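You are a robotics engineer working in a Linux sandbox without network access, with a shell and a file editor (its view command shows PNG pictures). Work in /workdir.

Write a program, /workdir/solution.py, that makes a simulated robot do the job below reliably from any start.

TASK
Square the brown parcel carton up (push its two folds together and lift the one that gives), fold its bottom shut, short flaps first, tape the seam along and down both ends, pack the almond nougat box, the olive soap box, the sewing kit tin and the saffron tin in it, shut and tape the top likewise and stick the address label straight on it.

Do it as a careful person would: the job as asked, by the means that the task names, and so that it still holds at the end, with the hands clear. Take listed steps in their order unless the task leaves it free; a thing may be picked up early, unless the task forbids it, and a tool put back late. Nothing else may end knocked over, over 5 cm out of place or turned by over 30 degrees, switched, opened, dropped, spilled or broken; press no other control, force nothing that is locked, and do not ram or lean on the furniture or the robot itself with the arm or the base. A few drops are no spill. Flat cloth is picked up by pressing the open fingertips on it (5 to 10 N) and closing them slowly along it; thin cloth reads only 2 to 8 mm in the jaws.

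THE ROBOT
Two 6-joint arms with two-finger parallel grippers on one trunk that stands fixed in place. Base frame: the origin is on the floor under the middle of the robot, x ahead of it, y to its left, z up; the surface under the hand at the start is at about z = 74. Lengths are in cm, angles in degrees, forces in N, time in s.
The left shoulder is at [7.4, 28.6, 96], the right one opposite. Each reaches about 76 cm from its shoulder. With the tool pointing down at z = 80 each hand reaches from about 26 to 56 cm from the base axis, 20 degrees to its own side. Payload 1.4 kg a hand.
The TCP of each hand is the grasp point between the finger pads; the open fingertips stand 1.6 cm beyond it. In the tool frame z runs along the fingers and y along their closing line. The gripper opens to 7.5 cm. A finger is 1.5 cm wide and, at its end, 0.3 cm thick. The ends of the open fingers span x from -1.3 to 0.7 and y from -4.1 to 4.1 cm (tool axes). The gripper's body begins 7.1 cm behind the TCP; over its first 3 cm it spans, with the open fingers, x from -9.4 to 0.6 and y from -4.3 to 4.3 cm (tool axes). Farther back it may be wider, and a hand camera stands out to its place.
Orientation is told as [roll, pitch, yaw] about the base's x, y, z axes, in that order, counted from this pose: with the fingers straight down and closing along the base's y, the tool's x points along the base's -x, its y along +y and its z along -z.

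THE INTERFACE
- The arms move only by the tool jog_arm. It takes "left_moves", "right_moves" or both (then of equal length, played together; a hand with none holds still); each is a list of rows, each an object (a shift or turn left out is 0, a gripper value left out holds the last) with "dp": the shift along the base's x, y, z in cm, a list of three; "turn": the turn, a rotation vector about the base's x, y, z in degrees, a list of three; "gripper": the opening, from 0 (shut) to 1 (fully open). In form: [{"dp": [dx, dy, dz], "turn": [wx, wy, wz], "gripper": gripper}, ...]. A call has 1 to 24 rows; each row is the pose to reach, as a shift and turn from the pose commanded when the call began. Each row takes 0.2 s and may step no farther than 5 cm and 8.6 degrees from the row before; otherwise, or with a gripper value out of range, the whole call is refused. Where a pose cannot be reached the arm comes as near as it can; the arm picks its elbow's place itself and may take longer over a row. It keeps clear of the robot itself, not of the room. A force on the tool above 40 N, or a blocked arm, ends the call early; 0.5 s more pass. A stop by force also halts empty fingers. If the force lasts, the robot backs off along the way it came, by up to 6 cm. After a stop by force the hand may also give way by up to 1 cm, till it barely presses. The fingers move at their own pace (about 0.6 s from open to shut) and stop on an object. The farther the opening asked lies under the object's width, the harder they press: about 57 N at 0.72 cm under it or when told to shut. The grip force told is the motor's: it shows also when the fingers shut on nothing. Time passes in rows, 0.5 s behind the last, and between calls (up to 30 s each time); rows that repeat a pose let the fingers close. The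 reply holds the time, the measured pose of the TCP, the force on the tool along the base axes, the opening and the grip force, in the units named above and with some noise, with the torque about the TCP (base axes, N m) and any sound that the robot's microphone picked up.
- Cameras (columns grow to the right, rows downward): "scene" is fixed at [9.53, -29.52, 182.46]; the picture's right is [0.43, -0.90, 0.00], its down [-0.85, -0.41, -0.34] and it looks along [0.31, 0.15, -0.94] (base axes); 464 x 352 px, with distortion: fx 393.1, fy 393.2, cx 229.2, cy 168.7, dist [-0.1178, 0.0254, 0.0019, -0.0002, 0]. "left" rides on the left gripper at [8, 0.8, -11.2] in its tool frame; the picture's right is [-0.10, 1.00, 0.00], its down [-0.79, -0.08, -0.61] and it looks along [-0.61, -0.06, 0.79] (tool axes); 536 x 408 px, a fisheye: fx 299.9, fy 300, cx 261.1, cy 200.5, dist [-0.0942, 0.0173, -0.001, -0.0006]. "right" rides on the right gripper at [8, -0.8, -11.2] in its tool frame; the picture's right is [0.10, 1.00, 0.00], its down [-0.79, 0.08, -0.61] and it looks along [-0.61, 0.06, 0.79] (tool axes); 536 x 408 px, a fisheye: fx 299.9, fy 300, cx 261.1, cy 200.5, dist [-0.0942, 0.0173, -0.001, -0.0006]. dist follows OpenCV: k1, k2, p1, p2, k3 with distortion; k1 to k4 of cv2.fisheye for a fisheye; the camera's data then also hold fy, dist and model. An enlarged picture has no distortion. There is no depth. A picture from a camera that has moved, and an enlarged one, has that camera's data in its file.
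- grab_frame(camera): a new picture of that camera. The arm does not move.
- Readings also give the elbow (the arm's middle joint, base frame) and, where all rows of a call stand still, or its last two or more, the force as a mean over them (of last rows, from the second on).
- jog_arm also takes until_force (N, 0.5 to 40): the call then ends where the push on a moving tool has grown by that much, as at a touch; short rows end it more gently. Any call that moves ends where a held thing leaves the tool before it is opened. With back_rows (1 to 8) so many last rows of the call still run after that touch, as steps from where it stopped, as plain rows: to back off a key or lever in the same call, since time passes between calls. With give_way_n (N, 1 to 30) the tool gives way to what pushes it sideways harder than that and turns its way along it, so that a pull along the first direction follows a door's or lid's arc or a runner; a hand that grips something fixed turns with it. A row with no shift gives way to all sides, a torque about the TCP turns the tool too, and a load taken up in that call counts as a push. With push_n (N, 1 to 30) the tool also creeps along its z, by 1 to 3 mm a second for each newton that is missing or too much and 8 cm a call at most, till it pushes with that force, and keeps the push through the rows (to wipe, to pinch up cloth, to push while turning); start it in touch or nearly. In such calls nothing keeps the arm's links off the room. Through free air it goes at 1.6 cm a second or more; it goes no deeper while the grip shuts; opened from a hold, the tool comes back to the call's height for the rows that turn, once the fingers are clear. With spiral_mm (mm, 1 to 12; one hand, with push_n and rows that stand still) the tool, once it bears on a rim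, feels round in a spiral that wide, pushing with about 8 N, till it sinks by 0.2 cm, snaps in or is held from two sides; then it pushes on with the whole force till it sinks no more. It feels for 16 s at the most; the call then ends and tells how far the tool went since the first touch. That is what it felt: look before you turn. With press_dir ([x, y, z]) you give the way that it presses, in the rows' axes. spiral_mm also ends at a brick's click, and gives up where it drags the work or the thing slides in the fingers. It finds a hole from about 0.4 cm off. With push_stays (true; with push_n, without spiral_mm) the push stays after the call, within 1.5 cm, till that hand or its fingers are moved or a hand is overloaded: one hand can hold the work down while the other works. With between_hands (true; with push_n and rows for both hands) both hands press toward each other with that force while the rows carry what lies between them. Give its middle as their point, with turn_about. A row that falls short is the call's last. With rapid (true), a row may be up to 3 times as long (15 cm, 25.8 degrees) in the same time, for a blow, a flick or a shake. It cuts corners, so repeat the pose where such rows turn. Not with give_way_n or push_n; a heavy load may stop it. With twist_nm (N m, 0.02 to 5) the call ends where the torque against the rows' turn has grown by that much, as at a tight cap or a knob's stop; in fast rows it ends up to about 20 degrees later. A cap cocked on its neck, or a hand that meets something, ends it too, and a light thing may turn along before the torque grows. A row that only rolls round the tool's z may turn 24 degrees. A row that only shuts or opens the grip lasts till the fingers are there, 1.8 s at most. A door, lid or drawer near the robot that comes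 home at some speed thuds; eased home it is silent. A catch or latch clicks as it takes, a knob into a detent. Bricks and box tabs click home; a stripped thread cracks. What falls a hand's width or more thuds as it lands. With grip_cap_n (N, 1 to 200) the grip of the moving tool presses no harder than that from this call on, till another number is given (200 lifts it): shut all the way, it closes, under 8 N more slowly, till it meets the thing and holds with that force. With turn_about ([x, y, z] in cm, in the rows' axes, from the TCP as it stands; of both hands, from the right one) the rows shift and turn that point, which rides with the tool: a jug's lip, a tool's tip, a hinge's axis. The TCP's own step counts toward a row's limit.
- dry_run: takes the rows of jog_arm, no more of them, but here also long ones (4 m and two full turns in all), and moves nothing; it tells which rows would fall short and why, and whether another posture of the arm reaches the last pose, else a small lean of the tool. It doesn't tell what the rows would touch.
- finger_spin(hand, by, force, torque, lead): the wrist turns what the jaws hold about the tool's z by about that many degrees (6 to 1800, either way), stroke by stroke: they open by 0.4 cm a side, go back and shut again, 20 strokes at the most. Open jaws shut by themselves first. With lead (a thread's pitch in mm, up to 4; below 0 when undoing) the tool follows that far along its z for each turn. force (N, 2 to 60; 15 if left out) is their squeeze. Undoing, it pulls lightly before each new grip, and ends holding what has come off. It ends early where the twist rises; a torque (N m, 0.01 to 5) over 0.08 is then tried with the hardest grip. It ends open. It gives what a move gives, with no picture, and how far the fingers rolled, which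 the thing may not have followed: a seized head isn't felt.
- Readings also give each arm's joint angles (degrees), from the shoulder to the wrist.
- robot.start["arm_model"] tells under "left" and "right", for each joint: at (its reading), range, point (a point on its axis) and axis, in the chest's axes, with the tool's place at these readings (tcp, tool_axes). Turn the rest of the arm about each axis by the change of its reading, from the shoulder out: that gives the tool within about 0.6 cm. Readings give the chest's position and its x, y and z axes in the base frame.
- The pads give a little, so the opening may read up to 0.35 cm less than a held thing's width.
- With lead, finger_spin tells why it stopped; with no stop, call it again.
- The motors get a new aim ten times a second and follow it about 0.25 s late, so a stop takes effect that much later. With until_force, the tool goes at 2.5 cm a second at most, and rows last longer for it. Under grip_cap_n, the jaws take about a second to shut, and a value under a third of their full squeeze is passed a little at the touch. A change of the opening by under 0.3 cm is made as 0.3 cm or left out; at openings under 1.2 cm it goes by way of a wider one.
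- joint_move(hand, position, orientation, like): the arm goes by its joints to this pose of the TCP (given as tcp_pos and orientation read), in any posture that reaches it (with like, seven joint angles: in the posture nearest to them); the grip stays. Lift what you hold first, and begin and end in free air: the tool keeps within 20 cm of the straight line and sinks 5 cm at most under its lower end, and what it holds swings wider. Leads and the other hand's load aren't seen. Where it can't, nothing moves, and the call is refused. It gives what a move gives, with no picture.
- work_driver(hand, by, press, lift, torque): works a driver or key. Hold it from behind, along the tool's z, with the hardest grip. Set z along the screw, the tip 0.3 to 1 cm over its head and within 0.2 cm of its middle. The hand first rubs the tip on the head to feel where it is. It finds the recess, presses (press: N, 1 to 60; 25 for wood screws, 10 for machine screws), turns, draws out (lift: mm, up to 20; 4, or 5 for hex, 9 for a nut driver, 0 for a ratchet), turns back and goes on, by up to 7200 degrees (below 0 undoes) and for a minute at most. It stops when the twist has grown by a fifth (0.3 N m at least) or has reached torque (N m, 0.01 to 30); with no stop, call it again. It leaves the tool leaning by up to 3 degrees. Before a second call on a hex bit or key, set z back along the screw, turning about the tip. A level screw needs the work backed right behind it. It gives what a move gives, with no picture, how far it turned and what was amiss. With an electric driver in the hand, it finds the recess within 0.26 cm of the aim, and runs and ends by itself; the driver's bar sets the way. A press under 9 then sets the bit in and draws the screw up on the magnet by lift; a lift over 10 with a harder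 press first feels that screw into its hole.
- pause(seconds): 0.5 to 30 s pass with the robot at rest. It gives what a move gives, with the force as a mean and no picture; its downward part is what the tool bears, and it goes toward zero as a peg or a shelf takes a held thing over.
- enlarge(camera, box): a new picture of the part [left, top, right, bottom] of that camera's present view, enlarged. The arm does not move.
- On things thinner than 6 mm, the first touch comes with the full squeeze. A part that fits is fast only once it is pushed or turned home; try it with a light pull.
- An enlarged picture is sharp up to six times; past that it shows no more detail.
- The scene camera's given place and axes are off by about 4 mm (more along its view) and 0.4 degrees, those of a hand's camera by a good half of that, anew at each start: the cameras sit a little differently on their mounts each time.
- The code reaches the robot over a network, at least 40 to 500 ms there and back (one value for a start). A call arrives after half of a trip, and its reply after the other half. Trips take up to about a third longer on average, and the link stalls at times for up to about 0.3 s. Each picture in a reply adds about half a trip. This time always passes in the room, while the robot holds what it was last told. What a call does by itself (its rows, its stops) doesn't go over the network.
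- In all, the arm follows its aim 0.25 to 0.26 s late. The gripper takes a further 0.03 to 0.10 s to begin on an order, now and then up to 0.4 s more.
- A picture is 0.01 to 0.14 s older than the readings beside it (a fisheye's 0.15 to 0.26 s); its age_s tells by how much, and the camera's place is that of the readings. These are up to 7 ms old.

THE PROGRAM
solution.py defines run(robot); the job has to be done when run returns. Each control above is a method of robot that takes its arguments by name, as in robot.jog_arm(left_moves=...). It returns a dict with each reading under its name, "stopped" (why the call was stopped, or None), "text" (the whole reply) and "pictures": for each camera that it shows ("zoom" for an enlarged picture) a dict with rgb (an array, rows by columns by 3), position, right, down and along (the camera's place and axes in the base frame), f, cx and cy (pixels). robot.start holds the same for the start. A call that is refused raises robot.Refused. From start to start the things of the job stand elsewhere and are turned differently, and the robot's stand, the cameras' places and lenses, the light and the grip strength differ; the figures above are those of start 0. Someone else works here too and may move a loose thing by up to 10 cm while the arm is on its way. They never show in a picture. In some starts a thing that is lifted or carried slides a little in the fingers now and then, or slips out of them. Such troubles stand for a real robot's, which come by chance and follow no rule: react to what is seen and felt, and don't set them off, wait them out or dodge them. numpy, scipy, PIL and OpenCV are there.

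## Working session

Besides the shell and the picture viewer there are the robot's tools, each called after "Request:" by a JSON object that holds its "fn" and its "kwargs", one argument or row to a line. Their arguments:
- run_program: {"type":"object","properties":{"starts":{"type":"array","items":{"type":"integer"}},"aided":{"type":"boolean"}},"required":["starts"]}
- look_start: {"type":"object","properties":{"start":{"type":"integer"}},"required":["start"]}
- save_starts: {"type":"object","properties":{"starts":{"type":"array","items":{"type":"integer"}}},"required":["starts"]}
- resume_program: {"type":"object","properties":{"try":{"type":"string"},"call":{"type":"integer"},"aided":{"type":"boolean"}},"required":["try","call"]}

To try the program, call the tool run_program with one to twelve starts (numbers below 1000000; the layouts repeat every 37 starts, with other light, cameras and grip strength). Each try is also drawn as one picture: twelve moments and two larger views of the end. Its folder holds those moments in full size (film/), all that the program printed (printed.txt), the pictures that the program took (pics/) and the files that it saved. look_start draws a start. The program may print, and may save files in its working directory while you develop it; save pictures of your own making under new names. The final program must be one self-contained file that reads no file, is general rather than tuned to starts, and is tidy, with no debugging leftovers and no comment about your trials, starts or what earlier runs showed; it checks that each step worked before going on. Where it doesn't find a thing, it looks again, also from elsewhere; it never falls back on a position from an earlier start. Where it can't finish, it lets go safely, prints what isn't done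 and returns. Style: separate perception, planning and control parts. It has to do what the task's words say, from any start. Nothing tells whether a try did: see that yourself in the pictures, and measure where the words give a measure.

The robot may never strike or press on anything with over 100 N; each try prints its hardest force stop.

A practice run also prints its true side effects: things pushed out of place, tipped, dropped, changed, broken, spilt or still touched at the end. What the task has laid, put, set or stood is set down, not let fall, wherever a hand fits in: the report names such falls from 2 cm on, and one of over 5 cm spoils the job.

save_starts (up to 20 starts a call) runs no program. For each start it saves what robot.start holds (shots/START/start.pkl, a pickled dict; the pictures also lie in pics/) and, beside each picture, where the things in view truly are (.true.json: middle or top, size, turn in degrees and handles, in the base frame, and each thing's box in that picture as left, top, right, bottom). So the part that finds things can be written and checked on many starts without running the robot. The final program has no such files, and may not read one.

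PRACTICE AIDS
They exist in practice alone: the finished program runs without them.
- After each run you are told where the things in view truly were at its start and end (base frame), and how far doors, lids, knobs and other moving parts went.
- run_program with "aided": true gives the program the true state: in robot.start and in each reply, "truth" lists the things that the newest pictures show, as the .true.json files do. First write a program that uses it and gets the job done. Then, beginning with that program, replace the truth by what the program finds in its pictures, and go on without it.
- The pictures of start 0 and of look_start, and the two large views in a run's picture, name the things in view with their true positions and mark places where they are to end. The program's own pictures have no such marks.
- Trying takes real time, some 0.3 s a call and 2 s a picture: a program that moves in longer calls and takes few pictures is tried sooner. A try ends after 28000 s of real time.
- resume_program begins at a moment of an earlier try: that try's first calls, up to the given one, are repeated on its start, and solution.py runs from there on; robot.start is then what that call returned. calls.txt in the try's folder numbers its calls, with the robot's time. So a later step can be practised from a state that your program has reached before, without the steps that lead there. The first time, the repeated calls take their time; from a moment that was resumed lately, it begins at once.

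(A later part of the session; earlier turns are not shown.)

```bash
cd /workdir; cat prog/d_strokes.py
```

```text
def around(room, carton, without=(), balls=None):
    """Obstacles with the carton at another place or folded otherwise."""
    return Obstacles(room.blocks(("carton", *without)) + carton.blocks(without), balls)


def tool_options(yaw=0.0, lean=10.0, side=0.0):
    """Tool orientations as (cost, rotation); the nearer to the one named, the cheaper."""
    return [(abs(dy) / 120 + abs(dl) / 80 + abs(ds) / 80, down(yaw + dy, lean + dl, side + ds))
            for dy in (0, -15, 15, -30, 30, -50, 50, -75, 75) for dl in (0, -15, 15, 30, 45)
            for ds in (0, -10, 10, -25, 25, -45, 45) if abs(side + ds) <= 65 and lean + dl <= 80]


CAMERA_PLACE = vec(8, 0, -11.2)


def viewing(target, distance, bearing, pitch, pan=0.0):
    """TCP pose whose camera sees the target, past the fingertips, from this distance, bearing and pitch."""
    along = heading(bearing) * cosd(pitch) - EZ * sind(pitch)
    R = down(bearing + pan, 72 - pitch)
    return pose(np.asarray(target, float) - distance * along - R @ CAMERA_PLACE, R)


def plan_viewing(room, hand, target, distance, pitch=65, bearing=None):
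    """A pose for looking at the target that the arm can take, from as near this pitch and bearing as may be."""
    obstacles = Obstacles(room.blocks())
    bearing = yaw_of(target - ARM_FOOT[hand]) if bearing is None else bearing
    options = [(abs(turn) / 60 + abs(steeper) / 30 + abs(pan) / 50, (bearing + turn, pitch + steeper, pan))
               for turn in (0, -15, 15, -30, 30, -45, 45) for steeper in (0, -10, 10, -20, -30) for pan in (0, -20, 20, -40, 40)]
    return viewing(target, distance, *best_of(Body(hand, 7.5), options, lambda view: [(viewing(target, distance, *view), obstacles)], 2.5)[0])


# --------------------------------------------------------------------------------------
# Squaring the flat carton up
# --------------------------------------------------------------------------------------

def opened(left, angle):
    """The right fold of a carton that lies with its left fold here and is opened by this angle."""
    return left + vec(0, -24 - 17 * cosd(angle), 17 * sind(angle) + 0.5)


def reaching(hand, point, yaw=0.0, side=0.0, least=6.0):
    """Fingers as nearly down as the arm allows with its fingertips at this point."""
    leans = least + np.arange(0, 54, 2.0)
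    spares = [min(reach(hand, tip_at(point, down(yaw, lean, side))), 9.0) for lean in leans]
    return down(yaw, leans[np.argmax(spares)], side)


def squeezing(left, right, force, yaw=0.0, leans=(0, 0), down_forces=(2, 0)):
    """Commands that push the folds at these points together."""
    way, commands = unit(right - left), {}
    for hand, fold, lean, bearing in zip(HANDS, (left, right), leans, down_forces):
        point = fold + 0.4 * MIRROR[hand] * way
        T = tip_at(point, reaching(hand, point, yaw, MIRROR[hand] * lean))
        commands[hand] = pressing(hand, T, -MIRROR[hand] * force * way - bearing * EZ, point)
    return commands


def beside_folds(flat, offset, z):
    """Poses with the fingertips just outside the flat carton's folds, off their middles by offset."""
    left = apply(flat, (offset, FLAT / 2 + 1.3, z))
    return squeezing(left, left - (FLAT + 2.6) * flat[:3, 1], 0, yaw_of(flat[:3, 0]), down_forces=(0, 0))


def plan_fold_hold(room, flat):
    """How far off the middle of the folds the fingers find most room."""
    obstacles = Obstacles(room.blocks(("table", "flat")))
    return max((0, -1.5, 1.5, -3, 3), key=lambda offset: -abs(offset) / 6 + min(1.0, *(
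        margin(Body(hand), [(T, obstacles)]) for hand, T in beside_folds(flat, offset, 0).items())))


def unfolding(left, angle, force):
    """Commands that follow the carton as it opens; the right hand ends by pressing its corner over."""
    right = opened(left, angle)
    way = unit(right - left)
    behind = left + 0.4 * EY + np.interp(angle, (35, 50), (0, 1.3)) * EZ
    R = reaching("right", right, 0, np.interp(angle, (28, 50, 100, 150), (-8, 3, -35, -35)), 8 + min(angle, 100) / 10)
    return {"left": pressing("left", tip_at(behind, reaching("left", behind, 0, -np.interp(angle, (40, 100), (29, 48)))),
                             force * way - np.interp(angle, (30, 40), (1.5, 0)) * EZ, behind),
            "right": pressing("right", pose(right - R @ vec(-0.3, 0.6, 0), R),
                              -force * way - np.interp(angle, (80, 100), (0, 3)) * EZ, right)}


def squaring_places(room):
    """Where the left fold lies while the carton is popped open, and while it is pressed over."""
    obstacles = Obstacles(room.blocks(("table", "flat")))

    def rating(x, y, outline):
        section = np.vstack([np.linspace(a, b, 6) for a, b in zip(outline, outline[1:])])
        balls = np.array([(x + dx, y + dy, TABLE + z, 0) for dy, z in section for dx in np.linspace(-13.5, 13.5, 7)])
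        return min(obstacles.gap(balls), 2.5) - max(room.near_edge + 6 - x, 0)

    xs, ys = np.arange(34.0, 50), np.arange(-12.0, 24)
    over, popping = [(12, 12), (0, 0), (-24, 0), (-34, 12)], [(9, 5), (4, 0), (0, 0), (-24, 0), (-42, 6)]
    x, end = max(itertools.product(xs, ys), key=lambda p: rating(*p, over) - abs(p[0] - 43) / 8 - abs(p[1] - 12) / 15)
    start = max(ys[ys < end + 9], key=lambda y: rating(x, y, popping) - abs(y - 18) / 15)
    return vec(x, start, TABLE), vec(x, end, TABLE)


# --------------------------------------------------------------------------------------
# Moving the carton
# --------------------------------------------------------------------------------------

def glide(carton, place, count):
    """The carton on its way to another place, always just on the table."""
    return [carton.moved(between) for between in np.linspace(carton.place, place, count)]


def flap_hold(carton, slant, along, flip, tip=0.0, off=0.0):
    """TCP pose at the far upper flap; the hand may slant along the flap and tip outward from it."""
    R = rot(EY, tip) @ tool_axes(-cosd(slant) * EZ - sind(slant) * EY, flip * EX)
    return carton.flap_frame("far", 0) @ pose((0, along, FLAP - 2.3 - max(tip, 0) / 30 + off), R)


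def plan_carry(room, cartons):
    """The hand that holds the far flap, and its poses before, at and after these placings of the carton."""
    obstacles = [around(room, carton) for carton in cartons]
    tilts = [carton.place[3] for carton in cartons]

    def poses(grip, first, last):
        tips = [max(first + tilts[0] - tilt, 0) + last * max(tilt / 30 - 2, 0) for tilt in tilts]
        return ([flap_hold(cartons[0], *grip, tips[0], 6.5)] + [flap_hold(c, *grip, tip) for c, tip in zip(cartons, tips)]
                + [flap_hold(cartons[-1], *grip, last, 6.0)])

    options = [(abs(slant) / 150 + abs(along) / 12 + first / 150 - last / 40, ((slant, along, flip), first, last))
               for slant in range(-60, 61, 10) for along in (0, 3, -3) for flip in (1, -1)
               for first in ((12, 24, 36) if tilts[0] < 45 else (0,)) for last in (0, -12)]
    choice, _ = best_of(Body("right", 6.0), options,
                        lambda choice: list(zip(poses(*choice), [obstacles[0], *obstacles, obstacles[-1]])), 1.4)
    return poses(*choice)


def end_hold(hand, R, middle, yaw, force, out=0.0):
    """Command that sets the shut fingertips on an end wall. The hand turns half as far as the carton."""
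    inward = MIRROR[hand] * heading(yaw + 90)
    point = middle - inward * (LONG / 2 + 0.1 + out)
    return pressing(hand, touching(point, rot(EZ, yaw / 2) @ R, inward), force * inward + 0.04 * force * EZ, point)


def plan_end_holds(room, stations):
    """A function for both hands' commands that hold the carton by its ends at these (middle, carton) stations."""
    obstacles = [around(room, carton) for _, carton in stations]
    axes = {hand: best_of(Body(hand, tips=False), tool_options(0, 10, MIRROR[hand] * 55), lambda R: [
        (end_hold(hand, R, middle, carton.yaw, 0, out), each)
        for (middle, carton), each in zip(stations, obstacles) for out in (0, 3)], 1.2)[0] for hand in HANDS}
    return lambda *station: {hand: end_hold(hand, axes[hand], *station) for hand in HANDS}


def outline(carton):
    """Balls along the edges of the carton's walls and flaps."""
    return np.vstack([placed(T, np.array([(0, a * half[1], b * half[2], 0) for a in np.linspace(-1, 1, 7) for b in (-1, 1)]))
                      for T, half in carton.blocks()])


def free_place(room, carton, room_wanted):
    """The place near this carton's that leaves it this much room on the table."""
    obstacles, balls = Obstacles(room.blocks(("table", "carton"))), outline(carton)

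    def rating(shift):
        overhang = max(room.near_edge + 9 - carton.place[0] - shift[0], 0)
        return min(obstacles.gap(balls + vec(*shift, 0, 0)), room_wanted) - overhang - np.hypot(*shift) / 5

    return carton.place + vec(*max(itertools.product(range(-6, 7), repeat=2), key=rating), 0, 0)


# --------------------------------------------------------------------------------------
# Folding flaps
# --------------------------------------------------------------------------------------

def crease_force(side, angle, rest=-5.0):
    """The force near a flap's tip that bends it to this angle, if left alone it stands at rest."""
    torque = np.interp(angle, (12, 90), (2.1, 2.45)) * (LONG + SHORT - SIDES[side][1])
    return torque * np.clip((angle - rest) / (17 if rest < 10 else 28), 0, 1) / np.interp(angle, (50, 100), (7.2, 6.3))


def pointing(carton, side, turn, skew, lean):
    """Tool orientation at a flap: turned about the fingers, skewed along the crease and leaning inward."""
    inward = -carton.outward(side)
    return rot(np.cross(inward, EZ), lean) @ rot(inward, skew) @ down(yaw_of(inward) + turn)


def creasing(carton, hand, side, style, angle, force=0.0, low=False):
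    """Command to press on a flap at this angle, near its tip or low. The style is an early and a late pointing."""
    early, late = np.reshape(style, (2, 3))
    turn, skew, lean = early + np.interp(angle, (15, 85), (0, 1)) * (late - early)
    lean -= np.interp(angle, (90, 150), (0, max(lean - 12, 0)))
    frame = carton.flap_frame(side, angle)
    point = apply(frame, (CARD / 2, 0, 4.0 if low else np.interp(angle, (50, 100), (7.2, 6.3))))
    T = touching(point, pointing(carton, side, turn, skew, lean), -frame[:3, 0])
    return pressing(hand, T, -force * frame[:3, 0] + 0.3 * (0 < angle < 80) * frame[:3, 2], point)


def plan_creasing(room, sides, first, last):
    """A style for each hand with which the two fold their flaps from one angle to the other."""
    carton = room.carton
    stations = [(first, False), (max(first, 5), first < 10), (15, False)] + [(a, False) for a in np.linspace(50, last, 4)]
    blocks = [room.blocks(sides.values() if angle > 0 else ()) for angle, _ in stations]

    def cost(hand, style):
        flank = apply(inv(carton.flap_frame(sides[hand], 5)) @ creasing(carton, hand, sides[hand], 2 * style, 5, 0, True),
                      finger_balls(0, False)[:, :3])
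        rubs = np.maximum(0.3 - flank[flank[:, 2] < FLAP + 1, 0], 0).max(initial=0)
        return abs(style[0]) / 200 + abs(style[1]) / 90 + (45 - style[2]) / 120 + 2 * rubs

    styles = list(itertools.product(range(-100, 101, 20), (0, -12, 12, -25, 25, -40, 40), (45, 35, 22)))
    options, plans = {hand: [(cost(hand, style), style) for style in styles] for hand in HANDS}, []
    for order in (HANDS, HANDS[::-1]):
        beyond = -2.5 * SIDES[sides[order[0]]][0]
        parting = placed(carton.T, np.array([(*beyond + along * np.cross(beyond, EZ) + (TOP + up) * EZ, 0)
                                             for along in range(-3, 4) for up in range(6, 21, 2)]))
        chosen, least, balls = {}, 99.0, [parting] * len(stations)
        for hand in order:
            def poses(style, share):
                return [creasing(carton, hand, sides[hand], style, angle, share * crease_force(sides[hand], angle), low)
                        for angle, low in stations]

            def stroke(style, part):
                return list(zip(poses(style, 0.25), obstacles))[part] + list(zip(poses(style, 1), fellows))[part]

            body, obstacles = Body(hand, tips=False), [Obstacles(each) for each in blocks]
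            fellows = [Obstacles(room.things["table"], each) for each in balls]
            early = best_of(body, options[hand], lambda style: stroke(2 * style, slice(3)))[0]
            lates = [(abs(turn) / 250 + abs(turn - early[0]) / 300 + abs(skew) / 90 + abs(35 - lean) / 150, early + (turn, skew, lean))
                     for turn in range(early[0] - 60, early[0] + 61, 20) for skew in (0, -12, 12, -25, 25) for lean in (45, 35, 15, 0)]
            chosen[hand], spare = best_of(body, lates, lambda style: stroke(style, slice(3, None)))
            least, balls = min(least, spare + (hand == order[0])), [body.at(T) for T in poses(chosen[hand], 1)]
        plans.append((least, chosen))
    return max(plans, key=lambda plan: plan[0])[1]


def twisting(carton, hand, side, grip, angle, torque=0.0, off=0.0):
    """Command to pinch a flap and turn it in. The grip is (slant, along, lever, flip)."""
    slant, along, lever, flip = grip
    frame = carton.flap_frame(side, angle)
    out, on, up = frame[:3, :3].T
    T = pose(apply(frame, (0, along, lever)), tool_axes(sind(slant) * on - cosd(slant) * up, flip * out)) @ pose((0, 0, -off))
    return exerting(hand, T, [(torque * out, frame[:3, 3]), (-torque * out, frame[:3, 3] + up), (-torque / 20 * EZ, frame[:3, 3])])


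def plan_twisting(room, hand, side, last, balls):
    """The grip on a flap that keeps the hand clear of the room and of the other arm."""
    stations = [(angle, off, around(room, room.carton.folded(**{side: angle}), (), balls))
                for angle, off in ((0, 5), (0, 0), (30, 0), (last, 0), (0.6 * last, 5))]
    width = LONG + SHORT - SIDES[side][1]
    options = [(abs(slant) / 200 + abs(share) / 3 + abs(6.5 - lever) / 3, (slant, share * width, lever, flip))
               for slant in (*range(-90, -39, 10), *range(-35, 36, 5), *range(40, 91, 10))
               for share in (0, -0.12, 0.12, -0.24, 0.24, -0.35, 0.35) for lever in (7, 6, 5) for flip in (1, -1)]
    return best_of(Body(hand, 3.6), options, lambda grip: [
        (twisting(room.carton, hand, side, grip, angle, off=off), obstacles) for angle, off, obstacles in stations], 1.7)[0]


def holding(carton, style, force=0.0):
    """Command for the left hand to keep the left short flap under the long ones."""
    frame = carton.flap_frame("left", 100)
    return pushing("left", apply(frame, (CARD / 2, 0, style[3])), pointing(carton, "left", *style[:3]), -frame[:3, 0], force)


def plan_holding(room, last):
    """The style of that hold which leaves most room to the long flaps as they are turned in."""
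    stages = [around(room, room.carton.folded(near=angle, far=angle), ("left", "right")) for angle in (0, 30, last)]
    options = [(abs(turn) / 200 + abs(skew) / 100 + abs(lean - 35) / 100 + (6 - lever) / 8, (turn, skew, lean, lever))
               for turn in range(-60, 61, 15) for skew in (0, -10, 10) for lean in (10, 20, 35, 45, 55) for lever in (6, 4.5)]
    return best_of(Body("left", tips=False), options, lambda style: [(holding(room.carton, style), each) for each in stages])[0]


# --------------------------------------------------------------------------------------
# Taping. The tape runs along the carton's -y: up the first wall, over the top, down the last wall
# --------------------------------------------------------------------------------------

UPRIGHT_GRIP = pose((-10.8, -1.7, -1.2), rot(EY, -9))


def at_handle(point, yaw, lean=0.0, force=0.0):
    """Command for the left hand at the gun's handle, leaning at least this far and bearing this force."""
    return pressing("left", pose(point, reaching("left", point - EZ, yaw, 0, lean)), force * EZ)


# Stations of the roller: (along, drop below the top, face, the gun's tilt, force, distance off the surface)
FIRST_WALL, ON_TOP, LAST_WALL = -90, 0, 90
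OVER_FIRST, ABOVE_FIRST = (-END - 1, 0, ON_TOP, -5, 0, 7), (-END, -3, FIRST_WALL, -43, 0, 2.5)
BEFORE_FIRST, ON_FIRST = (-END, 5.5, FIRST_WALL, -44, 0, 2.5), (-END, 5.5, FIRST_WALL, -44, 5)
UP_FIRST_WALL = [(-END, 0.5, FIRST_WALL, -43, 5), (-END, -1, FIRST_WALL, -42, 4.5), (-END, -2.8, FIRST_WALL, -38, 3)]
ONTO_TOP, MIDWAY = (1.5 - END, 0, ON_TOP, -33), (-3, 0, ON_TOP, -22, 6)
SECOND_HALF = [(3, 0, ON_TOP, 5, 6), (9, 0, ON_TOP, 36, 6), (END - 0.7, 0, ON_TOP, 45, 5)]
OFF_TOP = [(END, 0, ON_TOP, 47, 0, 0.5), (END, -1.5, LAST_WALL, 47, 0, 2)]
BEFORE_LAST = (END, 3.2, LAST_WALL, 47, 0, 2)
DOWN_LAST_WALL = [(END, 3.2, LAST_WALL, 47, 5), (END, 0.9, LAST_WALL, 47, 5), (END, 5.5, LAST_WALL, 47, 5)]
CUT = [(END, 5, LAST_WALL, 26, 4), (END, 4, LAST_WALL, 28, 0, 2.5), (END, -9, LAST_WALL, 15, 0, 2.5)]
FIRST_LEG = [OVER_FIRST, BEFORE_FIRST, ON_FIRST, UP_FIRST_WALL[-1], (*ONTO_TOP, 6), MIDWAY]
LAST_LEG = [MIDWAY, *SECOND_HALF, OFF_TOP[-1], BEFORE_LAST, DOWN_LAST_WALL[-1], CUT[-1]]


def seam_station(carton, along, drop, face, tilt, force=0.0, off=0.0):
    """Gun pose with the roller on the seam's line, and the force with which it presses there."""
    ahead = -carton.T[:3, 1]
    normal = cosd(face) * EZ + sind(face) * ahead
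    centre = apply(carton.T, (0, -along, TOP - drop)) + (ROLLER_RADIUS + off) * normal
    x, y = -cosd(tilt) * EZ - sind(tilt) * ahead, -cosd(tilt) * ahead + sind(tilt) * EZ
    return pose(centre, np.column_stack([x, y, np.cross(x, y)])) @ pose(-ROLLER), -force * normal


def rolling(carton, grip, *station):
    """Command for the left hand, which holds the gun with this grip, to press the roller on at a station."""
    gun, push = seam_station(carton, *station)
    return exerting("left", gun @ grip, [(GUN_WEIGHT * EZ, apply(gun, GUN_MIDDLE)), (push, apply(gun, ROLLER))])


def seam_hold(carton, along, style, force=0.0, off=0.0):
    """Command for the open right hand to press both long flaps down."""
    turn, lean = style
    R = rot(carton.T[:3, 0], lean) @ down(carton.yaw + 90 + turn)
    return pushing("right", apply(carton.T, (0, -along, TOP + off)), R, -EZ, force)


def edge_hold(carton, along, R, force=0.0, off=0.0):
    """Command for the shut right hand to hold the carton down beside the tape."""
    return pushing("right", apply(carton.T, (SHORT / 2 - 2, -along, TOP + off)), R, -EZ, force)


def gun_arm(grip):
    return Body("left", HANDLE_WIDTH, placed(inv(grip), GUN_BODY), tips=False)


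def gun_sweep(carton, grip, stations):
    """Balls of the left arm and the gun at these stations, and of the arm as it is commanded there."""
    gun, bare = gun_arm(grip), Body("left", HANDLE_WIDTH, tips=False)
    return np.vstack([gun.at(seam_station(carton, *station)[0] @ grip) for station in stations]
                     + [bare.at(rolling(carton, grip, *station)) for station in stations])


def plan_taping(room, carton, grip):
    """How the right hand holds the shut carton for the first and for the last leg of the tape."""
    first, last = (Obstacles(room.blocks(("carton",)), gun_sweep(carton, grip, leg)) for leg in (FIRST_LEG, LAST_LEG))
    options = [(abs(along - 3) / 8 + abs(lean - 30) / 80 + abs(turn) / 400, (along, (turn, lean)))
               for along in (1, 3, 5, 7) for lean in (0, 15, 30, 45) for turn in (0, 180)]
    seam = best_of(Body("right", 7.5), options, lambda hold: [
        (seam_hold(carton, *hold, force, off), first) for force, off in ((0, 8), (0, 0), (12, 0))])[0]
    options = [(cost + abs(along) / 12, (along, R)) for along in (0, -4, 4, 7) for cost, R in tool_options(20, 20, 45)]
    edge = best_of(Body("right"), options, lambda hold: [
        (edge_hold(carton, *hold, force, off), last) for force, off in ((0, 3), (0, 0), (12, 0))])[0]
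    return seam, edge


class Workplace:
    """Rates places at which the carton, with its lower flaps as given, could be folded and taped."""

    def __init__(self, room, lower):
        gripping = block(room.poses["gun"] @ pose(HANDLE + 14 * EZ), (20, 11, 20))
        self.standing = Obstacles(room.blocks(("table", "carton")) + [gripping])
        self.taping, self.arm = Obstacles(room.blocks(("carton", "gun"))), gun_arm(UPRIGHT_GRIP)
        self.edges, self.lower = outline(Carton((0, 0, 0, 90), 60, lower)), lower

    def spares(self, place):
        """The room (cm) that is left in each of several respects."""
        ends = (BEFORE_FIRST, ON_FIRST, ABOVE_FIRST, OFF_TOP[-1], BEFORE_LAST, DOWN_LAST_WALL[-1], CUT[-1])
        yield self.standing.gap(placed(level(*place[:2], 0, place[2]), self.edges)) - 0.5
        carton = Carton(place, 90, self.lower)
        for station in ends:
            yield margin(self.arm, [(seam_station(carton, *station)[0] @ UPRIGHT_GRIP, self.taping)]) - 0.5
            yield reach("left", rolling(carton, UPRIGHT_GRIP, *station)) / 3
        if self.lower:
            yield 1 + min(reach("right", T) for T in stowing(carton, *SLOTS[SEWING])) / 4
        sweep = gun_sweep(carton, UPRIGHT_GRIP, ends[3:6])
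        yield 1 + max(arms_gap(sweep, Body("right").at(edge_hold(carton, *hold, 12)))
                      for hold in ((0, down(30, 20, 65)), (7, down(30, 40, 30))))


def work_spot(room, lower):
    """Where the carton, with its lower flaps as given, has most room to be folded and taped."""
    spares = Workplace(room, lower).spares

    def cost(place):
        x, y, yaw, _ = place
        overhang = max(room.near_edge + 13 - x, 0)
        return overhang / 3 + abs(x - 42) / 8 + max(x - 44, 0) / 8 + abs(y - 2) / 20 + abs(yaw + 46) / 40

    score, best = -99.0, None
    for place in sorted(itertools.product(range(37, 50), range(-10, 13), range(-61, -30, 3), [90]), key=cost):
        rating = 1.5 - cost(place)
        if rating <= score:
            break
        for spare in spares(place):
            rating = min(rating, spare - cost(place))
            if rating <= score:
                break
        if rating > score:
            score, best = rating, vec(*place)
    return best


# --------------------------------------------------------------------------------------
# Packing: two stacks, which leave the right short flap room to be folded well over
# --------------------------------------------------------------------------------------

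# Where the hand lets go in the carton (across, along, above the floor, lean), and how far off its middle it may hold the good
SLOTS = {NOUGAT: (-4.0, 1.7, 0, 16), SOAP: (3.8, 1.7, 0, 16), SEWING: (-3.8, 1.9, 2.6, 15), SAFFRON: (3.7, 1.7, 3.4, 15)}
HOLDS = {NOUGAT: (0, -1, -2, -3), SOAP: (0, 1, -1, -2), SEWING: (0, -1, -2), SAFFRON: (0, -1)}


def good_grip(good, size, along, lean, turn=0.0, tilt=0.0):
    """TCP pose at a good, off its middle by along; the hand may be turned against it and tilted sideways."""
    frame = good @ pose((0, 0, 2.0 - size[2] / 2), rot(EZ, 180 * (abs(turn) > 90))) @ pose((0, along, 0))
    return frame @ pose(R=rot(EZ, wrap(turn, 180)) @ rot(EY, tilt) @ down(90, lean))


def stowing(carton, across, along, height, lean):
    """TCP poses above, on the way to and at a slot. The hand enters amid the flaps, tilted away from the wall."""
    amid = 0.17 * lean - 0.9
    return [carton.T @ pose((x, y, z + 3.35 - WALL / 2), rot(EY, -14 * np.sign(across)) @ down(90, tipped))
            for x, y, z, tipped in ((0.4 * across, 2, 20.5, 28), (0.4 * across, amid, 12, lean),
                                    (0.7 * across, amid, 6 + height / 2, lean), (across, along, 3.5 + height * 0.7, lean),
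                                    (across, along, height, lean))]


def plan_fetching(room, name):
    """Poses above and at a good with a grip that suits its slot."""
    size, good, obstacles = GOODS[name], room.poses[name], Obstacles(room.blocks((name, "table")))
    options = [(rank / 8 + abs(more) / 40 + abs(tilt) / 25 + abs(wrap(turn, 180)) / 40, (along, SLOTS[name][3] + more, turn, tilt))
               for rank, along in enumerate(HOLDS[name]) for more in (0, 10, -10, -18, 20, 30)
               for turn in (0, 180, 25, -25, 155, -155) for tilt in (0, -12, 12)]

    def fetching(choice):
        return [shifted(good_grip(good, size, *choice), up * EZ) for up in (6.5, 0)]

    return fetching(best_of(Body("right", 7.5), options, lambda choice: [(T, obstacles) for T in fetching(choice)], 1.0)[0])


# --------------------------------------------------------------------------------------
# Labelling
# --------------------------------------------------------------------------------------

def label_grip(label, turn, flip, pitch, twist=0.0):
    """TCP pose with the jaws above and below the label's free end, from its right side by turn."""
    R = rot(EY, pitch) @ rot(EX, -twist) @ tool_axes(heading(turn), flip * EZ)
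    return label @ tip_at((1.5 - LABEL[0] / 2, -1.5 * sind(turn), 0), R)


def label_place(carton, side):
    """Where the label is to lie: on a long flap, along the seam."""
    return carton.T @ pose((side * (SHORT - LABEL[1] - 1.6) / 2, 0, TOP + CARD), rot(EZ, -90))


def laying(place, turn, flip, pitch, twist, height):
    """TCP pose with the label's far end at its place and the pinched end this high."""
    length = LABEL[0] - 1.5
    ahead = length - math.sqrt(length ** 2 - min(height, 7) ** 2)
    return label_grip(place @ pose((ahead, 0, height)), turn, flip, pitch, twist)


def plan_labelling(room):
    """A grip (turn, flip) on the label, the hand's tilt at the feeder, and the flap and the tilt for laying it."""
    label, body, obstacles, plans = room.poses["label"], Body("left", 4.5), Obstacles(room.blocks()), []
    for grip in itertools.product((0, 20, 35, 50, 65), (1, -1)):
        options = [(pitch / 45 + abs(twist) / 30, (pitch, twist)) for pitch in (0, 10, 20, 30, 40) for twist in (0, 10, 20)]
        tilt, first = best_of(body, options, lambda tilt: [
            (shifted(label_grip(label, *grip, *tilt), up * EZ - back * label[:3, 0]), obstacles) for up, back in ((0.5, 2), (0.5, 4), (11, 0))], 1.0)
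        options = [(abs(pitch - 30) / 60 + abs(twist) / 20 + side / 10, (side, pitch, twist))
                   for side in (-1, 1) for pitch in (20, 30, 40, 50) for twist in (0, 10)]
        lay, last = best_of(Body("left", 1.0, tips=False), options, lambda lay: [
            (laying(label_place(room.carton, lay[0]), *grip, *lay[1:], height), obstacles) for height in (9, 1.2)], 0.8)
        plans.append((min(first, 1.0) + 3 * min(last, 0.2) - tilt[0] / 45 - tilt[1] / 30 - grip[0] / 200, grip, tilt, lay))
    return max(plans)[1:]


def smoothing(place, R, x, y, force=0.0, off=0.0):
    """Command for the shut right hand to press on the label at this point of it."""
    return pushing("right", apply(place, (x, y, off)), R, -EZ, force)


def plan_smoothing(room, place, balls):
    """The right hand's orientation for pressing the label on while the left hand still holds its end."""
    beside, alone = Obstacles(room.blocks(), balls), Obstacles(room.blocks())
    return best_of(Body("right", tips=False), tool_options(20, 15, 25), lambda R: [
        (smoothing(place, R, 9, 0, 0, 6), beside), (smoothing(place, R, 3.5, 0), beside),
        (smoothing(place, R, -4.5, 3), alone), (smoothing(place, R, -4.5, -3), alone)], 1.0)[0]
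```

```bash
cd /workdir; cat prog/g_job.py
```

```text
# ======================================================================================
# The job, step by step
# ======================================================================================

# --------------------------------------------------------------------------------------
# Squaring up
# --------------------------------------------------------------------------------------

def pop(arms, eyes, place, firmness):
    """Push the folds together, lift the right one and push on till the carton gives. Returns its left fold."""
    room = arms.room
    for attempt in range(3):
        flat = room.poses["flat"]
        offset = plan_fold_hold(room, flat)
        arms.travel(beside_folds(flat, offset, 7), grip=dict.fromkeys(HANDS, 0))
        if np.less(apart(flat, eyes.flat()), (0.7, 3)).all():
            break
    yaw, left, place = yaw_of(flat[:3, 0]), apply(flat, (offset, FLAT / 2, 0)), place + offset * EX
    clear = left + max(TRUNK_FRONT + 2 - apply(flat, (-WALL / 2 - FLAP, -FLAT / 2, 0))[0], 0) * flat[:3, 0]

    def held(share, force, lift, leans, first=clear):
        turned, at = yaw * (1 - share), first + share * (place - first)
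        return squeezing(at, at + FLAT * unit(FLAT * heading(turned - 90) + lift * EZ), force, turned, leans, (2, 2 * (lift == 0)))

    arms.move(together([beside_folds(flat, offset, -0.7)]), step=1.5)
    slope = 14 + 4 * firmness
    for way in ([held(0, 0, 0, (0, 0), left), held(0, 9, 0, (0, 4), left)], [held(0, 9, 0, (0, 8)), held(0, 9, 3, (0, slope))],
                [held(share, 9, 7, (29 * share ** 2, slope)) for share in (0, 0.25, 0.5, 0.75, 1)]):
        arms.move(together(way), step=1.5, turn=4.0)
        if abs(arms.span() - FLAT) > 2.5:
            return None
    widest = arms.span() + 0.06 * 9
    for force, lean in ((14, 6), (18, -4), (21, -12), (24, -15), (27, -18), (30, -18), (33, -18)):
        stop = arms.move(together([held(1, force, 7.5, (29, lean))]), step=1.5, turn=4.0)
        width = arms.span() + 0.06 * force
        if stop or arms.span() < 36:
            break
        if width < widest - 0.6:
            return place
        widest = max(widest, width)
    return None


def press_over(arms, left, first, seconds):
    """Press the tube's corner well past square and hold it there, since the creases spring back."""
    arms.move({"right": [unfolding(left, angle, 0)["right"] for angle in range(first, 151, 5)]}, step=2)
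    arms.wait(seconds)
    back = [unfolding(left, angle, 0)["right"] for angle in range(140, 79, -10)]
    arms.move({"right": back + [shifted(back[-1], (0, -8, 6))]}, step=2)


def square_up(arms, eyes):
    room = arms.room
    start, end = squaring_places(room)
    for attempt in range(4):
        left = pop(arms, eyes, start, attempt)
        if left is not None:
            break
        arms.move({hand: [shifted(arms.at(hand), 5 * EZ)] for hand in HANDS})
        eyes.flat()
    else:
        raise Failure("the flat carton does not give")
    room.take("flat")
    forces = [(28, 18), (33, 10), (40, 6), (50, 4)] + [(angle, 3 if angle < 90 else 1.5) for angle in range(55, 101, 5)]
    arms.move(together([unfolding(left + np.clip((angle - 50) / 45, 0, 1) * (end - start), angle, force)
                        for angle, force in forces]), step=2)
    left = left + end - start
    off = shifted(arms.aim["left"], (0, 4, 2))
    arms.move({"left": [off, shifted(off, (-2, 5, 8)), pose((34, end[1] + 24, 97), down(0, 0, -20))]}, hold=0)
    press_over(arms, left, 105, 25)
    room.carton = Carton((end[0], end[1] - LONG / 2, 0, 0))
    for attempt in range(3):
        corner = eyes.carton()
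        if corner > 90 or attempt == 2:
            break
        left = vec(*room.carton.place[:2], TABLE) + (LONG + SHORT * cosd(corner)) / 2 * EY
        arms.travel({"right": shifted(unfolding(left, corner, 0)["right"], (0, -5, 3))})
        press_over(arms, left, int(corner), 45)
    if not 80 < corner < 105:
        raise Failure("the carton does not stay square")


# --------------------------------------------------------------------------------------
# Moving the carton
# --------------------------------------------------------------------------------------

def carry(arms, place):
    """Pinch the far flap, raise the carton by it if it lies, and stand it at this place."""
    room, lying = arms.room, arms.room.carton.place[3] < 45
    cartons = glide(room.carton, place, 10 if lying else 5)
    before, *way, after = plan_carry(room, cartons)
    lifted = [arms.bearing("right", shifted(T, 0.8 * EZ), [(1.2 * EZ, carton.T[:3, 3])]) for T, carton in zip(way, cartons)]
    arms.travel({"right": before}, grip={"right": 6.0})
    arms.move({"right": way[:1]}, step=1.5)
    if lying:
        arms.grip("right", 0, 4, hold=6)
        if arms.opening("right") < 0.15:
            arms.grip("right", 6.0)
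            arms.move({"right": [before]})
            return
        arms.move({"right": lifted[1:4]}, step=1.2, turn=4.0)
    arms.grip("right", 0, 35, hold=5)
    arms.move({"right": lifted[3 * lying:]}, step=2.0, turn=4.0)
    arms.move({"right": [shifted(way[-1], -0.3 * EZ)]}, step=0.6)
    room.carton = cartons[-1]
    arms.grip("right", 3.5)
    arms.move({"right": [after]})


def stand_at(arms, eyes, place, leeway=1.0):
    for attempt in range(4):
        astray = arms.room.carton.place - place
        if max(np.hypot(*astray[:2]), abs(astray[2]) / 2) < leeway + 0.5 * attempt and astray[3] == 0:
            return
        carry(arms, place - (attempt > 0) * 0.5 * np.clip(astray, -3, 3) * (1, 1, 1, 0))
        eyes.carton()
    if arms.room.carton.place[3] < 45:
        raise Failure("the carton does not stand up")


def lay_down(arms, eyes):
    """Lift the carton between two fingertips, off its middle, so that it swings over; set it down on its side."""
    room, first = arms.room, arms.room.carton
    last = Carton(first.place * (1, 1, 0.5, 0) + (4, 0, 0, 0), 0, 90)
    last = last.moved(free_place(room, last, 2.5))
    start, end = apply(first.T, (-5.5, 0, 0.5)), apply(last.T, (5.5, 0, -0.5))
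    aloft = vec(*end[:2], TABLE + 21)
    hold = plan_end_holds(room, [(start, first), (aloft, last), (end, last)])
    arms.travel(hold(start, first.yaw, 0, 3), grip=dict.fromkeys(HANDS, 0))
    arms.move(together([hold(start, first.yaw, 0), hold(start, first.yaw, 15)]), step=1.2, turn=3, grip_cap_n=200)
    arms.move(together([hold(aloft + 0.7 * (start - aloft) * (1, 1, 0), first.yaw, 15), hold(aloft, last.yaw, 15)]), step=1.2, hold=3)
    arms.move(together([hold(end + 3 * EZ, last.yaw, 15), hold(end, last.yaw, 15)]), step=1.0)
    arms.move(together([hold(end, last.yaw, 0), hold(end, last.yaw, 0, 3)]), step=1.2, turn=3)
    room.carton = last
    eyes.carton()


def slide(arms, eyes, place):
    """Slide the carton, once it is stiff, to this place between two fingertips."""
    room = arms.room
    stations = [(apply(carton.T, (0, 0, 1.5)), carton) for carton in glide(room.carton, place, 5)]
    hold, way = plan_end_holds(room, stations[::2]), [(middle, carton.yaw) for middle, carton in stations]
    arms.travel(hold(*way[0], 0, 3), grip=dict.fromkeys(HANDS, 0))
    arms.move(together([hold(*way[0], 0)] + [hold(*station, 9) for station in way]), step=1.2, turn=3, hold=2, grip_cap_n=200)
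    arms.move(together([hold(*way[-1], 0), hold(*way[-1], 0, 3)]), step=1.2, turn=3)
    room.carton = room.carton.moved(place)
    eyes.carton()


def settle(arms, eyes, leeway):
    """Slide the carton back to the work spot if it has strayed and has less room where it is."""
    room = arms.room
    spot, spares = work_spot(room, room.carton.lower), Workplace(room, room.carton.lower).spares
    for attempt in range(2):
        astray = room.carton.place - spot
        cramped = min(spares(room.carton.place)) < min(*spares(spot), 1.0) - leeway / 2
        if max(np.hypot(*astray[:2]), abs(astray[2]) / 2.5) < (1 + attempt / 2) * leeway * (1 if cramped else 2.5):
            return
        slide(arms, eyes, spot)


def turn_parcel(arms, eyes):
    """Slide the parcel round till its seam runs across."""
    room = arms.room
    for attempt in range(2):
        if abs(room.carton.yaw) > 12:
            slide(arms, eyes, free_place(room, room.carton.moved(room.carton.place * (1, 1, 0, 1)), 4) + (0, 0, 5, 0))


# --------------------------------------------------------------------------------------
# Folding
# --------------------------------------------------------------------------------------

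SHORT_FLAPS, LONG_FLAPS = dict(left="left", right="right"), dict(left="near", right="far")
OUTSIDE, TWISTED, SPRING_BACK = -27, 50, 0.6


class Folding:
    """Bends two opposite flaps in, one with each hand."""

    def __init__(self, arms, sides, last):
        self.arms, self.sides, self.carton = arms, sides, arms.room.carton
        self.rests = {hand: self.carton.upper[side] or -5 for hand, side in sides.items()}
        first = OUTSIDE + max(0, min(self.rests.values()))
        self.styles = plan_creasing(arms.room, sides, first, last)
        arms.travel({hand: self.bending(hand, first) for hand in HANDS}, grip=dict.fromkeys(HANDS, 0))

    def bending(self, hand, angle):
        side = self.sides[hand]
        return creasing(self.carton, hand, side, self.styles[hand], angle, crease_force(side, angle, self.rests[hand]))

    def backed(self, hand, angle):
        """Commands with which one hand bends its flap and the other takes that push up, low on its own."""
        backer = other(hand)
        push = crease_force(self.sides[hand], angle, self.rests[hand]) * cosd(angle)
        stands = self.rests[backer] + 1.5 * push
        return {hand: self.bending(hand, angle),
                backer: creasing(self.carton, backer, self.sides[backer], self.styles[backer], stands, push / cosd(stands), True)}

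    def break_creases(self):
        for hand in HANDS[::-1]:
            angles = [angle for angle in (-18, -5, 4, 12, 20, 30, 40, 50, 60) if angle > self.rests[hand] - 16]
            self.arms.move(together([self.backed(hand, angle) for angle in angles]), step=1.2, turn=4.0)
            self.rests[hand] = 30
            self.arms.move(together([self.backed(hand, angle) for angle in (45, 30, 20)]), step=1.5, turn=4.0, hold=0)

    def bend(self, first, last, hands=HANDS):
        self.arms.move({hand: [self.bending(hand, angle) for angle in range(first, last + 1, 10)] for hand in hands},
                       step=1.2, turn=4.0)
        self.carton.upper.update({self.sides[hand]: last for hand in hands})

    def let_go(self, rest, hands=HANDS):
        self.rests.update(dict.fromkeys(hands, rest))
        ways = {hand: [self.bending(hand, angle) for angle in range(self.carton.upper[self.sides[hand]] - 10, rest - 26, -10)]
                for hand in hands}
        self.arms.move({hand: way + [shifted(way[-1], 3 * EZ)] for hand, way in ways.items()}, step=2.5)
        self.carton.upper.update({self.sides[hand]: rest for hand in hands})


def fold_long_flaps(arms, eyes):
    settle(arms, eyes, 1.5)
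    folding = Folding(arms, LONG_FLAPS, 100)
    folding.bend(20, 100)
    arms.wait(8)
    folding.let_go(53)
    eyes.carton()
    settle(arms, eyes, 1.0)


def twist_in(arms, hand, side, last):
    """Pinch a flap and turn it in till its crease has given. Unlike a push, that neither shifts nor flattens the carton."""
    carton, torque = arms.room.carton, 2.25 * (LONG + SHORT - SIDES[side][1])
    grip = plan_twisting(arms.room, hand, side, last, arms.body(other(hand)).at(arms.at(other(hand))))
    arms.travel({hand: twisting(carton, hand, side, grip, 0, off=6)}, grip={hand: 4.0})
    arms.move({hand: [twisting(carton, hand, side, grip, 0)]}, step=1.5)
    arms.grip(hand, 0, 200, hold=4)
    arms.move({hand: [twisting(carton, hand, side, grip, angle, torque) for angle in np.linspace(10, last, 5)]}, step=1.2, turn=4.0, hold=8)
    carton.upper[side] = round(SPRING_BACK * last)
    arms.move({hand: [twisting(carton, hand, side, grip, carton.upper[side])]}, step=1.2, turn=4.0)
    arms.grip(hand, 2.5)
    arms.move({hand: [twisting(carton, hand, side, grip, carton.upper[side], off=6)]})


def start_short_flaps(arms, eyes):
    for side in ("right", "left"):
        twist_in(arms, "left", side, 45)
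        eyes.carton()
    settle(arms, eyes, 1.5)
    folding = Folding(arms, SHORT_FLAPS, 140)
    folding.break_creases()
    return folding


def fold_bottom(arms, eyes):
    stand_at(arms, eyes, work_spot(arms.room, 0), 2.5)
    folding = start_short_flaps(arms, eyes)
    folding.bend(20, 140)
    arms.wait(8)
    folding.let_go(95)
    for side in ("far", "near"):
        eyes.carton()
        twist_in(arms, "right", side, TWISTED)
    eyes.carton()
    fold_long_flaps(arms, eyes)


def fold_top(arms, eyes):
    """The goods keep the left short flap from being folded over, so a finger holds it under the long ones."""
    room = arms.room
    eyes.carton()
    folding = start_short_flaps(arms, eyes)
    folding.bend(20, 110)
    folding.bend(120, 140, ["right"])
    arms.wait(10)
    folding.let_go(95, ["right"])
    style = plan_holding(room, TWISTED)
    for side in ("far", "near"):
        arms.move({"left": [holding(room.carton, style, 7)]}, step=1.2, turn=4.0)
        eyes.carton("right")
        twist_in(arms, "right", side, TWISTED)
    free = shifted(holding(room.carton, style), 2 * EZ)
    arms.move({"left": [free, shifted(free, 4 * EZ + 3 * room.carton.outward("left"))]}, step=2)
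    room.carton.upper["left"] = 90
    eyes.carton()
    fold_long_flaps(arms, eyes)


# --------------------------------------------------------------------------------------
# Taping
# --------------------------------------------------------------------------------------

def hover(arms, eyes, hand, name, plan, opening):
    """Bring a hand over a thing and look at it from there, till the thing is where it was thought to be."""
    for attempt in range(4):
        expected, (above, at) = arms.room.poses[name], plan()
        arms.travel({hand: above}, grip={hand: opening})
        distance, angle = apart(expected, eyes.close_look(hand, name))
        if distance < 1.5 and angle < 8:
            correction = arms.room.poses[name] @ inv(expected)
            return correction @ above, correction @ at
    raise Failure(f"the {name} does not stay in sight")


def take_gun(arms, eyes):
    """Take the gun lightly by the end of its handle, let it swing down as the hand tips up, and clamp it."""
    room = arms.room

    def plan():
        return [at_handle(apply(room.poses["gun"], (-10.0, HANDLE[1], up)), yaw_of(room.poses["gun"][:3, 0])) for up in (7, 0)]

    arms.park("right")
    above, at = hover(arms, eyes, "left", "gun", plan, 5.5)
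    arms.move({"left": [above, at]}, step=2, hold=2)
    arms.grip("left", 0, 15, hold=5)
    yaw, (x, y, _) = yaw_of(room.take("gun")[:3, 0]), at[:3, 3]
    way = [at_handle(vec(x + share * (54 - x), y, z), yaw, lean, force) for share, z, lean, force in
           ((0, 82, 0, 2), (0.1, 91, 10, 2), (0.3, 99, 30, 3), (0.5, 106, 55, 4), (0.8, 111, 90, 4), (1, 116, 118, 4))]
    arms.move({"left": way[:3]}, step=1.5, turn=4)
    arms.move({"left": way[3:]}, step=1.5, turn=4, hold=3)
    arms.grip("left", 0, 200, hold=3)
    if not arms.holds("left", HANDLE_WIDTH):
        raise Failure("the tape gun is not in the hand")
    arms.held["left"] = placed(inv(UPRIGHT_GRIP), GUN_BODY)
    arms.weight["left"] = GUN_WEIGHT, apply(inv(UPRIGHT_GRIP), GUN_MIDDLE)


def return_gun(arms, home):
    """Let the gun swing part of the way back in the fingers, stand its nose on the table and lay it down."""
    yaw, nose = yaw_of(home[:3, 0]), apply(home, (15.3, 0, -GUN_HEIGHT / 2))
    handle = apply(home, (-11.5, HANDLE[1], 0))

    def hanging(x, z, lean):
        return at_handle(vec(x, handle[1], z), yaw, lean, GUN_WEIGHT)

    def lowering(tilt, lean, force, up=0.0):
        return at_handle(apply(turn_about(nose, home[:3, 1], tilt), handle) + up * EZ, yaw, lean, force)

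    arms.travel({"left": pose((52, handle[1], 114), down(yaw, 105))})
    arms.held["left"] = arms.weight["left"] = None
    arms.grip("left", 0, 15, hold=3)
    arms.move({"left": [hanging(48, 108, 60), hanging(45, 106, 28)]}, step=1.5, turn=4, hold=2)
    arms.grip("left", 0, 200, hold=3)
    arms.move({"left": [lowering(66, 70, 6, 5), lowering(66, 70, 1)]}, step=1.5, turn=4, hold=2)
    arms.move({"left": [lowering(55, 60, -1), lowering(45, 40, -1)]}, step=1.5, turn=4, grip={"left": 0}, grip_cap_n=18)
    arms.move({"left": [lowering(tilt, lean, 0) for tilt, lean in ((35, 22), (25, 8), (12, 0), (0, 0))]}, step=1.5, turn=4, hold=2)
    arms.grip("left", 5.5)
    arms.move({"left": [at_handle(handle + 8 * EZ, yaw)]})
    arms.room.put("gun", home)


class Taping:
    """Runs the gun in the left hand along the seam while the right hand holds the carton."""

    def __init__(self, arms, eyes):
        self.arms, self.eyes, self.carton = arms, eyes, arms.room.carton
        self.grip, self.aside = UPRIGHT_GRIP, 0.0
        self.across, self.ahead = self.carton.T[:3, 0], -self.carton.T[:3, 1]

    def astray(self, station):
        """From where the roller should be to where it is, by the arm's readings."""
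        return apply(self.arms.at("left") @ inv(self.grip), ROLLER) - apply(seam_station(self.carton, *station)[0], ROLLER)

    def roll(self, stations, **options):
        way = [shifted(rolling(self.carton, self.grip, *station), self.aside * self.across) for station in stations]
        self.arms.move({"left": way}, **{"step": 1.0, "turn": 4.0, "hold": 0, **options})
        return self.astray(stations[-1])

    def lay(self, stations, **options):
        """Roll on, steering back to the seam."""
        astray = self.roll(stations, **options)
        if np.linalg.norm(astray) > 3.5:
            raise Failure("the tape gun has left the seam")
        self.aside -= 0.7 * astray @ self.across
        return astray

    def line_up(self, station, bias=0.0):
        for attempt in range(3):
            beside = self.roll([station], step=1.5, hold=1) @ self.across - bias
            if abs(beside) < 0.25:
                break
            self.aside -= beside

    def sight(self):
        """Learn from the cameras how the gun truly hangs from the hand."""
        self.grip = self.eyes.sight_gun(self.grip)

    def feel(self, station, outward, give):
        """Learn the same from a face that the roller bears on. The arm gives way somewhat more than it reads."""
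        error = np.clip(self.astray(station) @ outward + give, -1.5, 1.5)
        self.grip = inv(shifted(self.arms.at("left") @ inv(self.grip), -error * outward)) @ self.arms.at("left")

    def first_wall(self):
        for station in (OVER_FIRST, ABOVE_FIRST):
            self.roll([station], step=2.5, hold=2)
            self.sight()
        self.line_up(BEFORE_FIRST, 0.3)
        self.roll([ON_FIRST], hold=1)
        self.feel(ON_FIRST, -self.ahead, 0.7)
        self.lay(UP_FIRST_WALL[:1])

    def mount_top(self):
        """Come over the corner and set the roller down just beyond it."""
        way = UP_FIRST_WALL[1:]
        for attempt in range(3):
            along, *rest = ONTO_TOP
            aim = along = along + 0.8 * attempt
            for _ in range(3):
                short = along - aim - self.roll(way + [(aim, *rest, 0, 1.6)], hold=1) @ self.ahead
                aim, way = aim + short, []
                if abs(short) < 0.4:
                    break
            if self.roll([(aim - short, *rest, 6)], hold=1)[2] > -1.8:
                return
            way = [ABOVE_FIRST]
        raise Failure("the roller does not get onto the carton")

    def last_wall(self):
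        self.feel(SECOND_HALF[-1], EZ, 0.35)
        self.roll(OFF_TOP)
        self.line_up(BEFORE_LAST)
        self.lay(DOWN_LAST_WALL)
        self.roll(CUT, step=2)

    def run(self):
        arms, carton = self.arms, self.carton
        arms.travel({"left": seam_station(carton, *OVER_FIRST)[0] @ self.grip})
        seam, edge = plan_taping(arms.room, carton.shut(), self.grip)
        arms.travel({"right": seam_hold(carton, *seam, 0, 8.5)}, grip={"right": 7.5})
        arms.move({"right": [seam_hold(carton, *seam, force, off) for force, off in ((0, 5), (8, 3.5), (12, 0))]}, step=1.2)
        arms.room.carton = carton.shut()
        self.first_wall()
        self.mount_top()
        self.lay([MIDWAY])
        self.feel(MIDWAY, EZ, 0.35)
        arms.move({"right": [seam_hold(carton, *seam, 0, 0), seam_hold(carton, *seam, 0, 3)]}, step=2, hold=0)
        arms.move({"right": [edge_hold(carton, *edge, force, off) for force, off in ((0, 3), (0, 0), (12, 0))]}, step=2, grip={"right": 0})
        for station in SECOND_HALF:
            beside = apply(arms.at("left") @ (inv(self.eyes.sight_gun(self.grip)) - inv(self.grip)), ROLLER) @ self.across
            self.grip = inv(shifted(arms.at("left") @ inv(self.grip), beside * self.across)) @ arms.at("left")
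            self.lay([station])
        self.last_wall()
        self.roll([(-8, 0, ON_TOP, -8, 0, 7)], step=3)
        arms.move({"right": [edge_hold(carton, *edge, 0, 4)]})
        arms.park("right")


def tape_seam(arms, eyes):
    take_gun(arms, eyes)
    Taping(arms, eyes).run()
    return_gun(arms, arms.room.homes["gun"])
    eyes.carton()
    eyes.tape()


# --------------------------------------------------------------------------------------
# Packing and labelling
# --------------------------------------------------------------------------------------

def turn_over(arms, eyes):
    lay_down(arms, eyes)
    stand_at(arms, eyes, work_spot(arms.room, 90), 6)
    settle(arms, eyes, 1.0)


def pack(arms, eyes, name):
    room, (width, length, _) = arms.room, GOODS[name]
    above, at = hover(arms, eyes, "right", name, lambda: plan_fetching(room, name), 7.5)
    arms.move({"right": [above, at]}, step=1.5, hold=2)
    arms.grip("right", 0, 14, hold=5)
    if not arms.holds("right", width):
        raise Failure(f"the {name} is not in the hand")
    arms.held["right"] = placed(inv(at) @ room.take(name), np.array([(0, y, 0, width / 2) for y in (1 - length / 2, 0, length / 2 - 1)]))
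    arms.move({"right": [above]}, step=1.5)
    stow = stowing(room.carton, *SLOTS[name])
    arms.travel({"right": stow[0]})
    arms.move({"right": stow[1:]}, step=1.5, hold=2)
    arms.grip("right", width + 1.1)
    arms.held["right"] = None
    arms.move({"right": stow[-2::-1]}, step=2)


def stick_label(arms, eyes):
    room = arms.room
    turn_parcel(arms, eyes)
    arms.travel({"left": plan_viewing(room, "left", room.poses["label"][:3, 3], 22)}, grip={"left": 4.5})
    label = eyes.close_look("left", "label")
    grip, tilt, (side, *lay) = plan_labelling(room)
    pinch = shifted(label_grip(label, *grip, *tilt), 0.9 * EZ)
    arms.travel({"left": shifted(pinch, -4 * label[:3, 0])})
    arms.move({"left": [pinch]}, step=1, hold=2)
    arms.grip("left", 0, 200, hold=4)
    arms.move({"left": [shifted(pinch, up * EZ - back * label[:3, 0]) for up, back in ((1.5, 1), (5, 1), (11, 0))]}, step=0.8)
    place = label_place(room.carton, side)
    arms.travel({"left": laying(place, *grip, *lay, 10)})
    place = eyes.aim_label(place)
    R = plan_smoothing(room, place, arms.body("left").at(laying(place, *grip, *lay, 1.2)))
    arms.travel({"right": smoothing(place, R, 9, 0, 0, 6)}, grip={"right": 0})
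    arms.move({"left": [laying(place, *grip, *lay, height) for height in (10, 7, 5.5, 4, 2.5, 1.2)]}, step=0.5, hold=2)
    arms.move({"right": [smoothing(place, R, 3.5, 0, *press) for press in ((0, 3), (0, 0), (6, 0))]}, step=1.5)
    arms.grip("left", 0.9)
    arms.move({"left": [shifted(arms.aim["left"], up * EZ - back * place[:3, 0]) for up, back in ((0, 4), (5, 7))]}, step=0.7)
    arms.park("left")
    spots = [(0, 0), (-4.2, 0), (-4.2, 2.6), (0, 2.6), (4.2, 2.6), (4.2, -2.6), (0, -2.6), (-4.2, -2.6)]
    arms.move({"right": [smoothing(place, R, 3.5, 0, 0, 2)] + [
        smoothing(place, R, *spot, *press) for spot in spots for press in ((0, 2), (0, 0), (6, 0), (6, 0), (0, 0), (0, 2))]}, step=1.5)
    arms.park()


STEPS = [("look the table over", lambda arms, eyes: eyes.survey()), ("square the carton up", square_up),
         ("fold the bottom shut", fold_bottom), ("tape the bottom", tape_seam), ("turn the carton over", turn_over),
         *[(f"pack the {name}", lambda arms, eyes, name=name: pack(arms, eyes, name)) for name in GOODS],
         ("fold the top shut", fold_top), ("tape the top", tape_seam), ("stick the label on", stick_label)]
```

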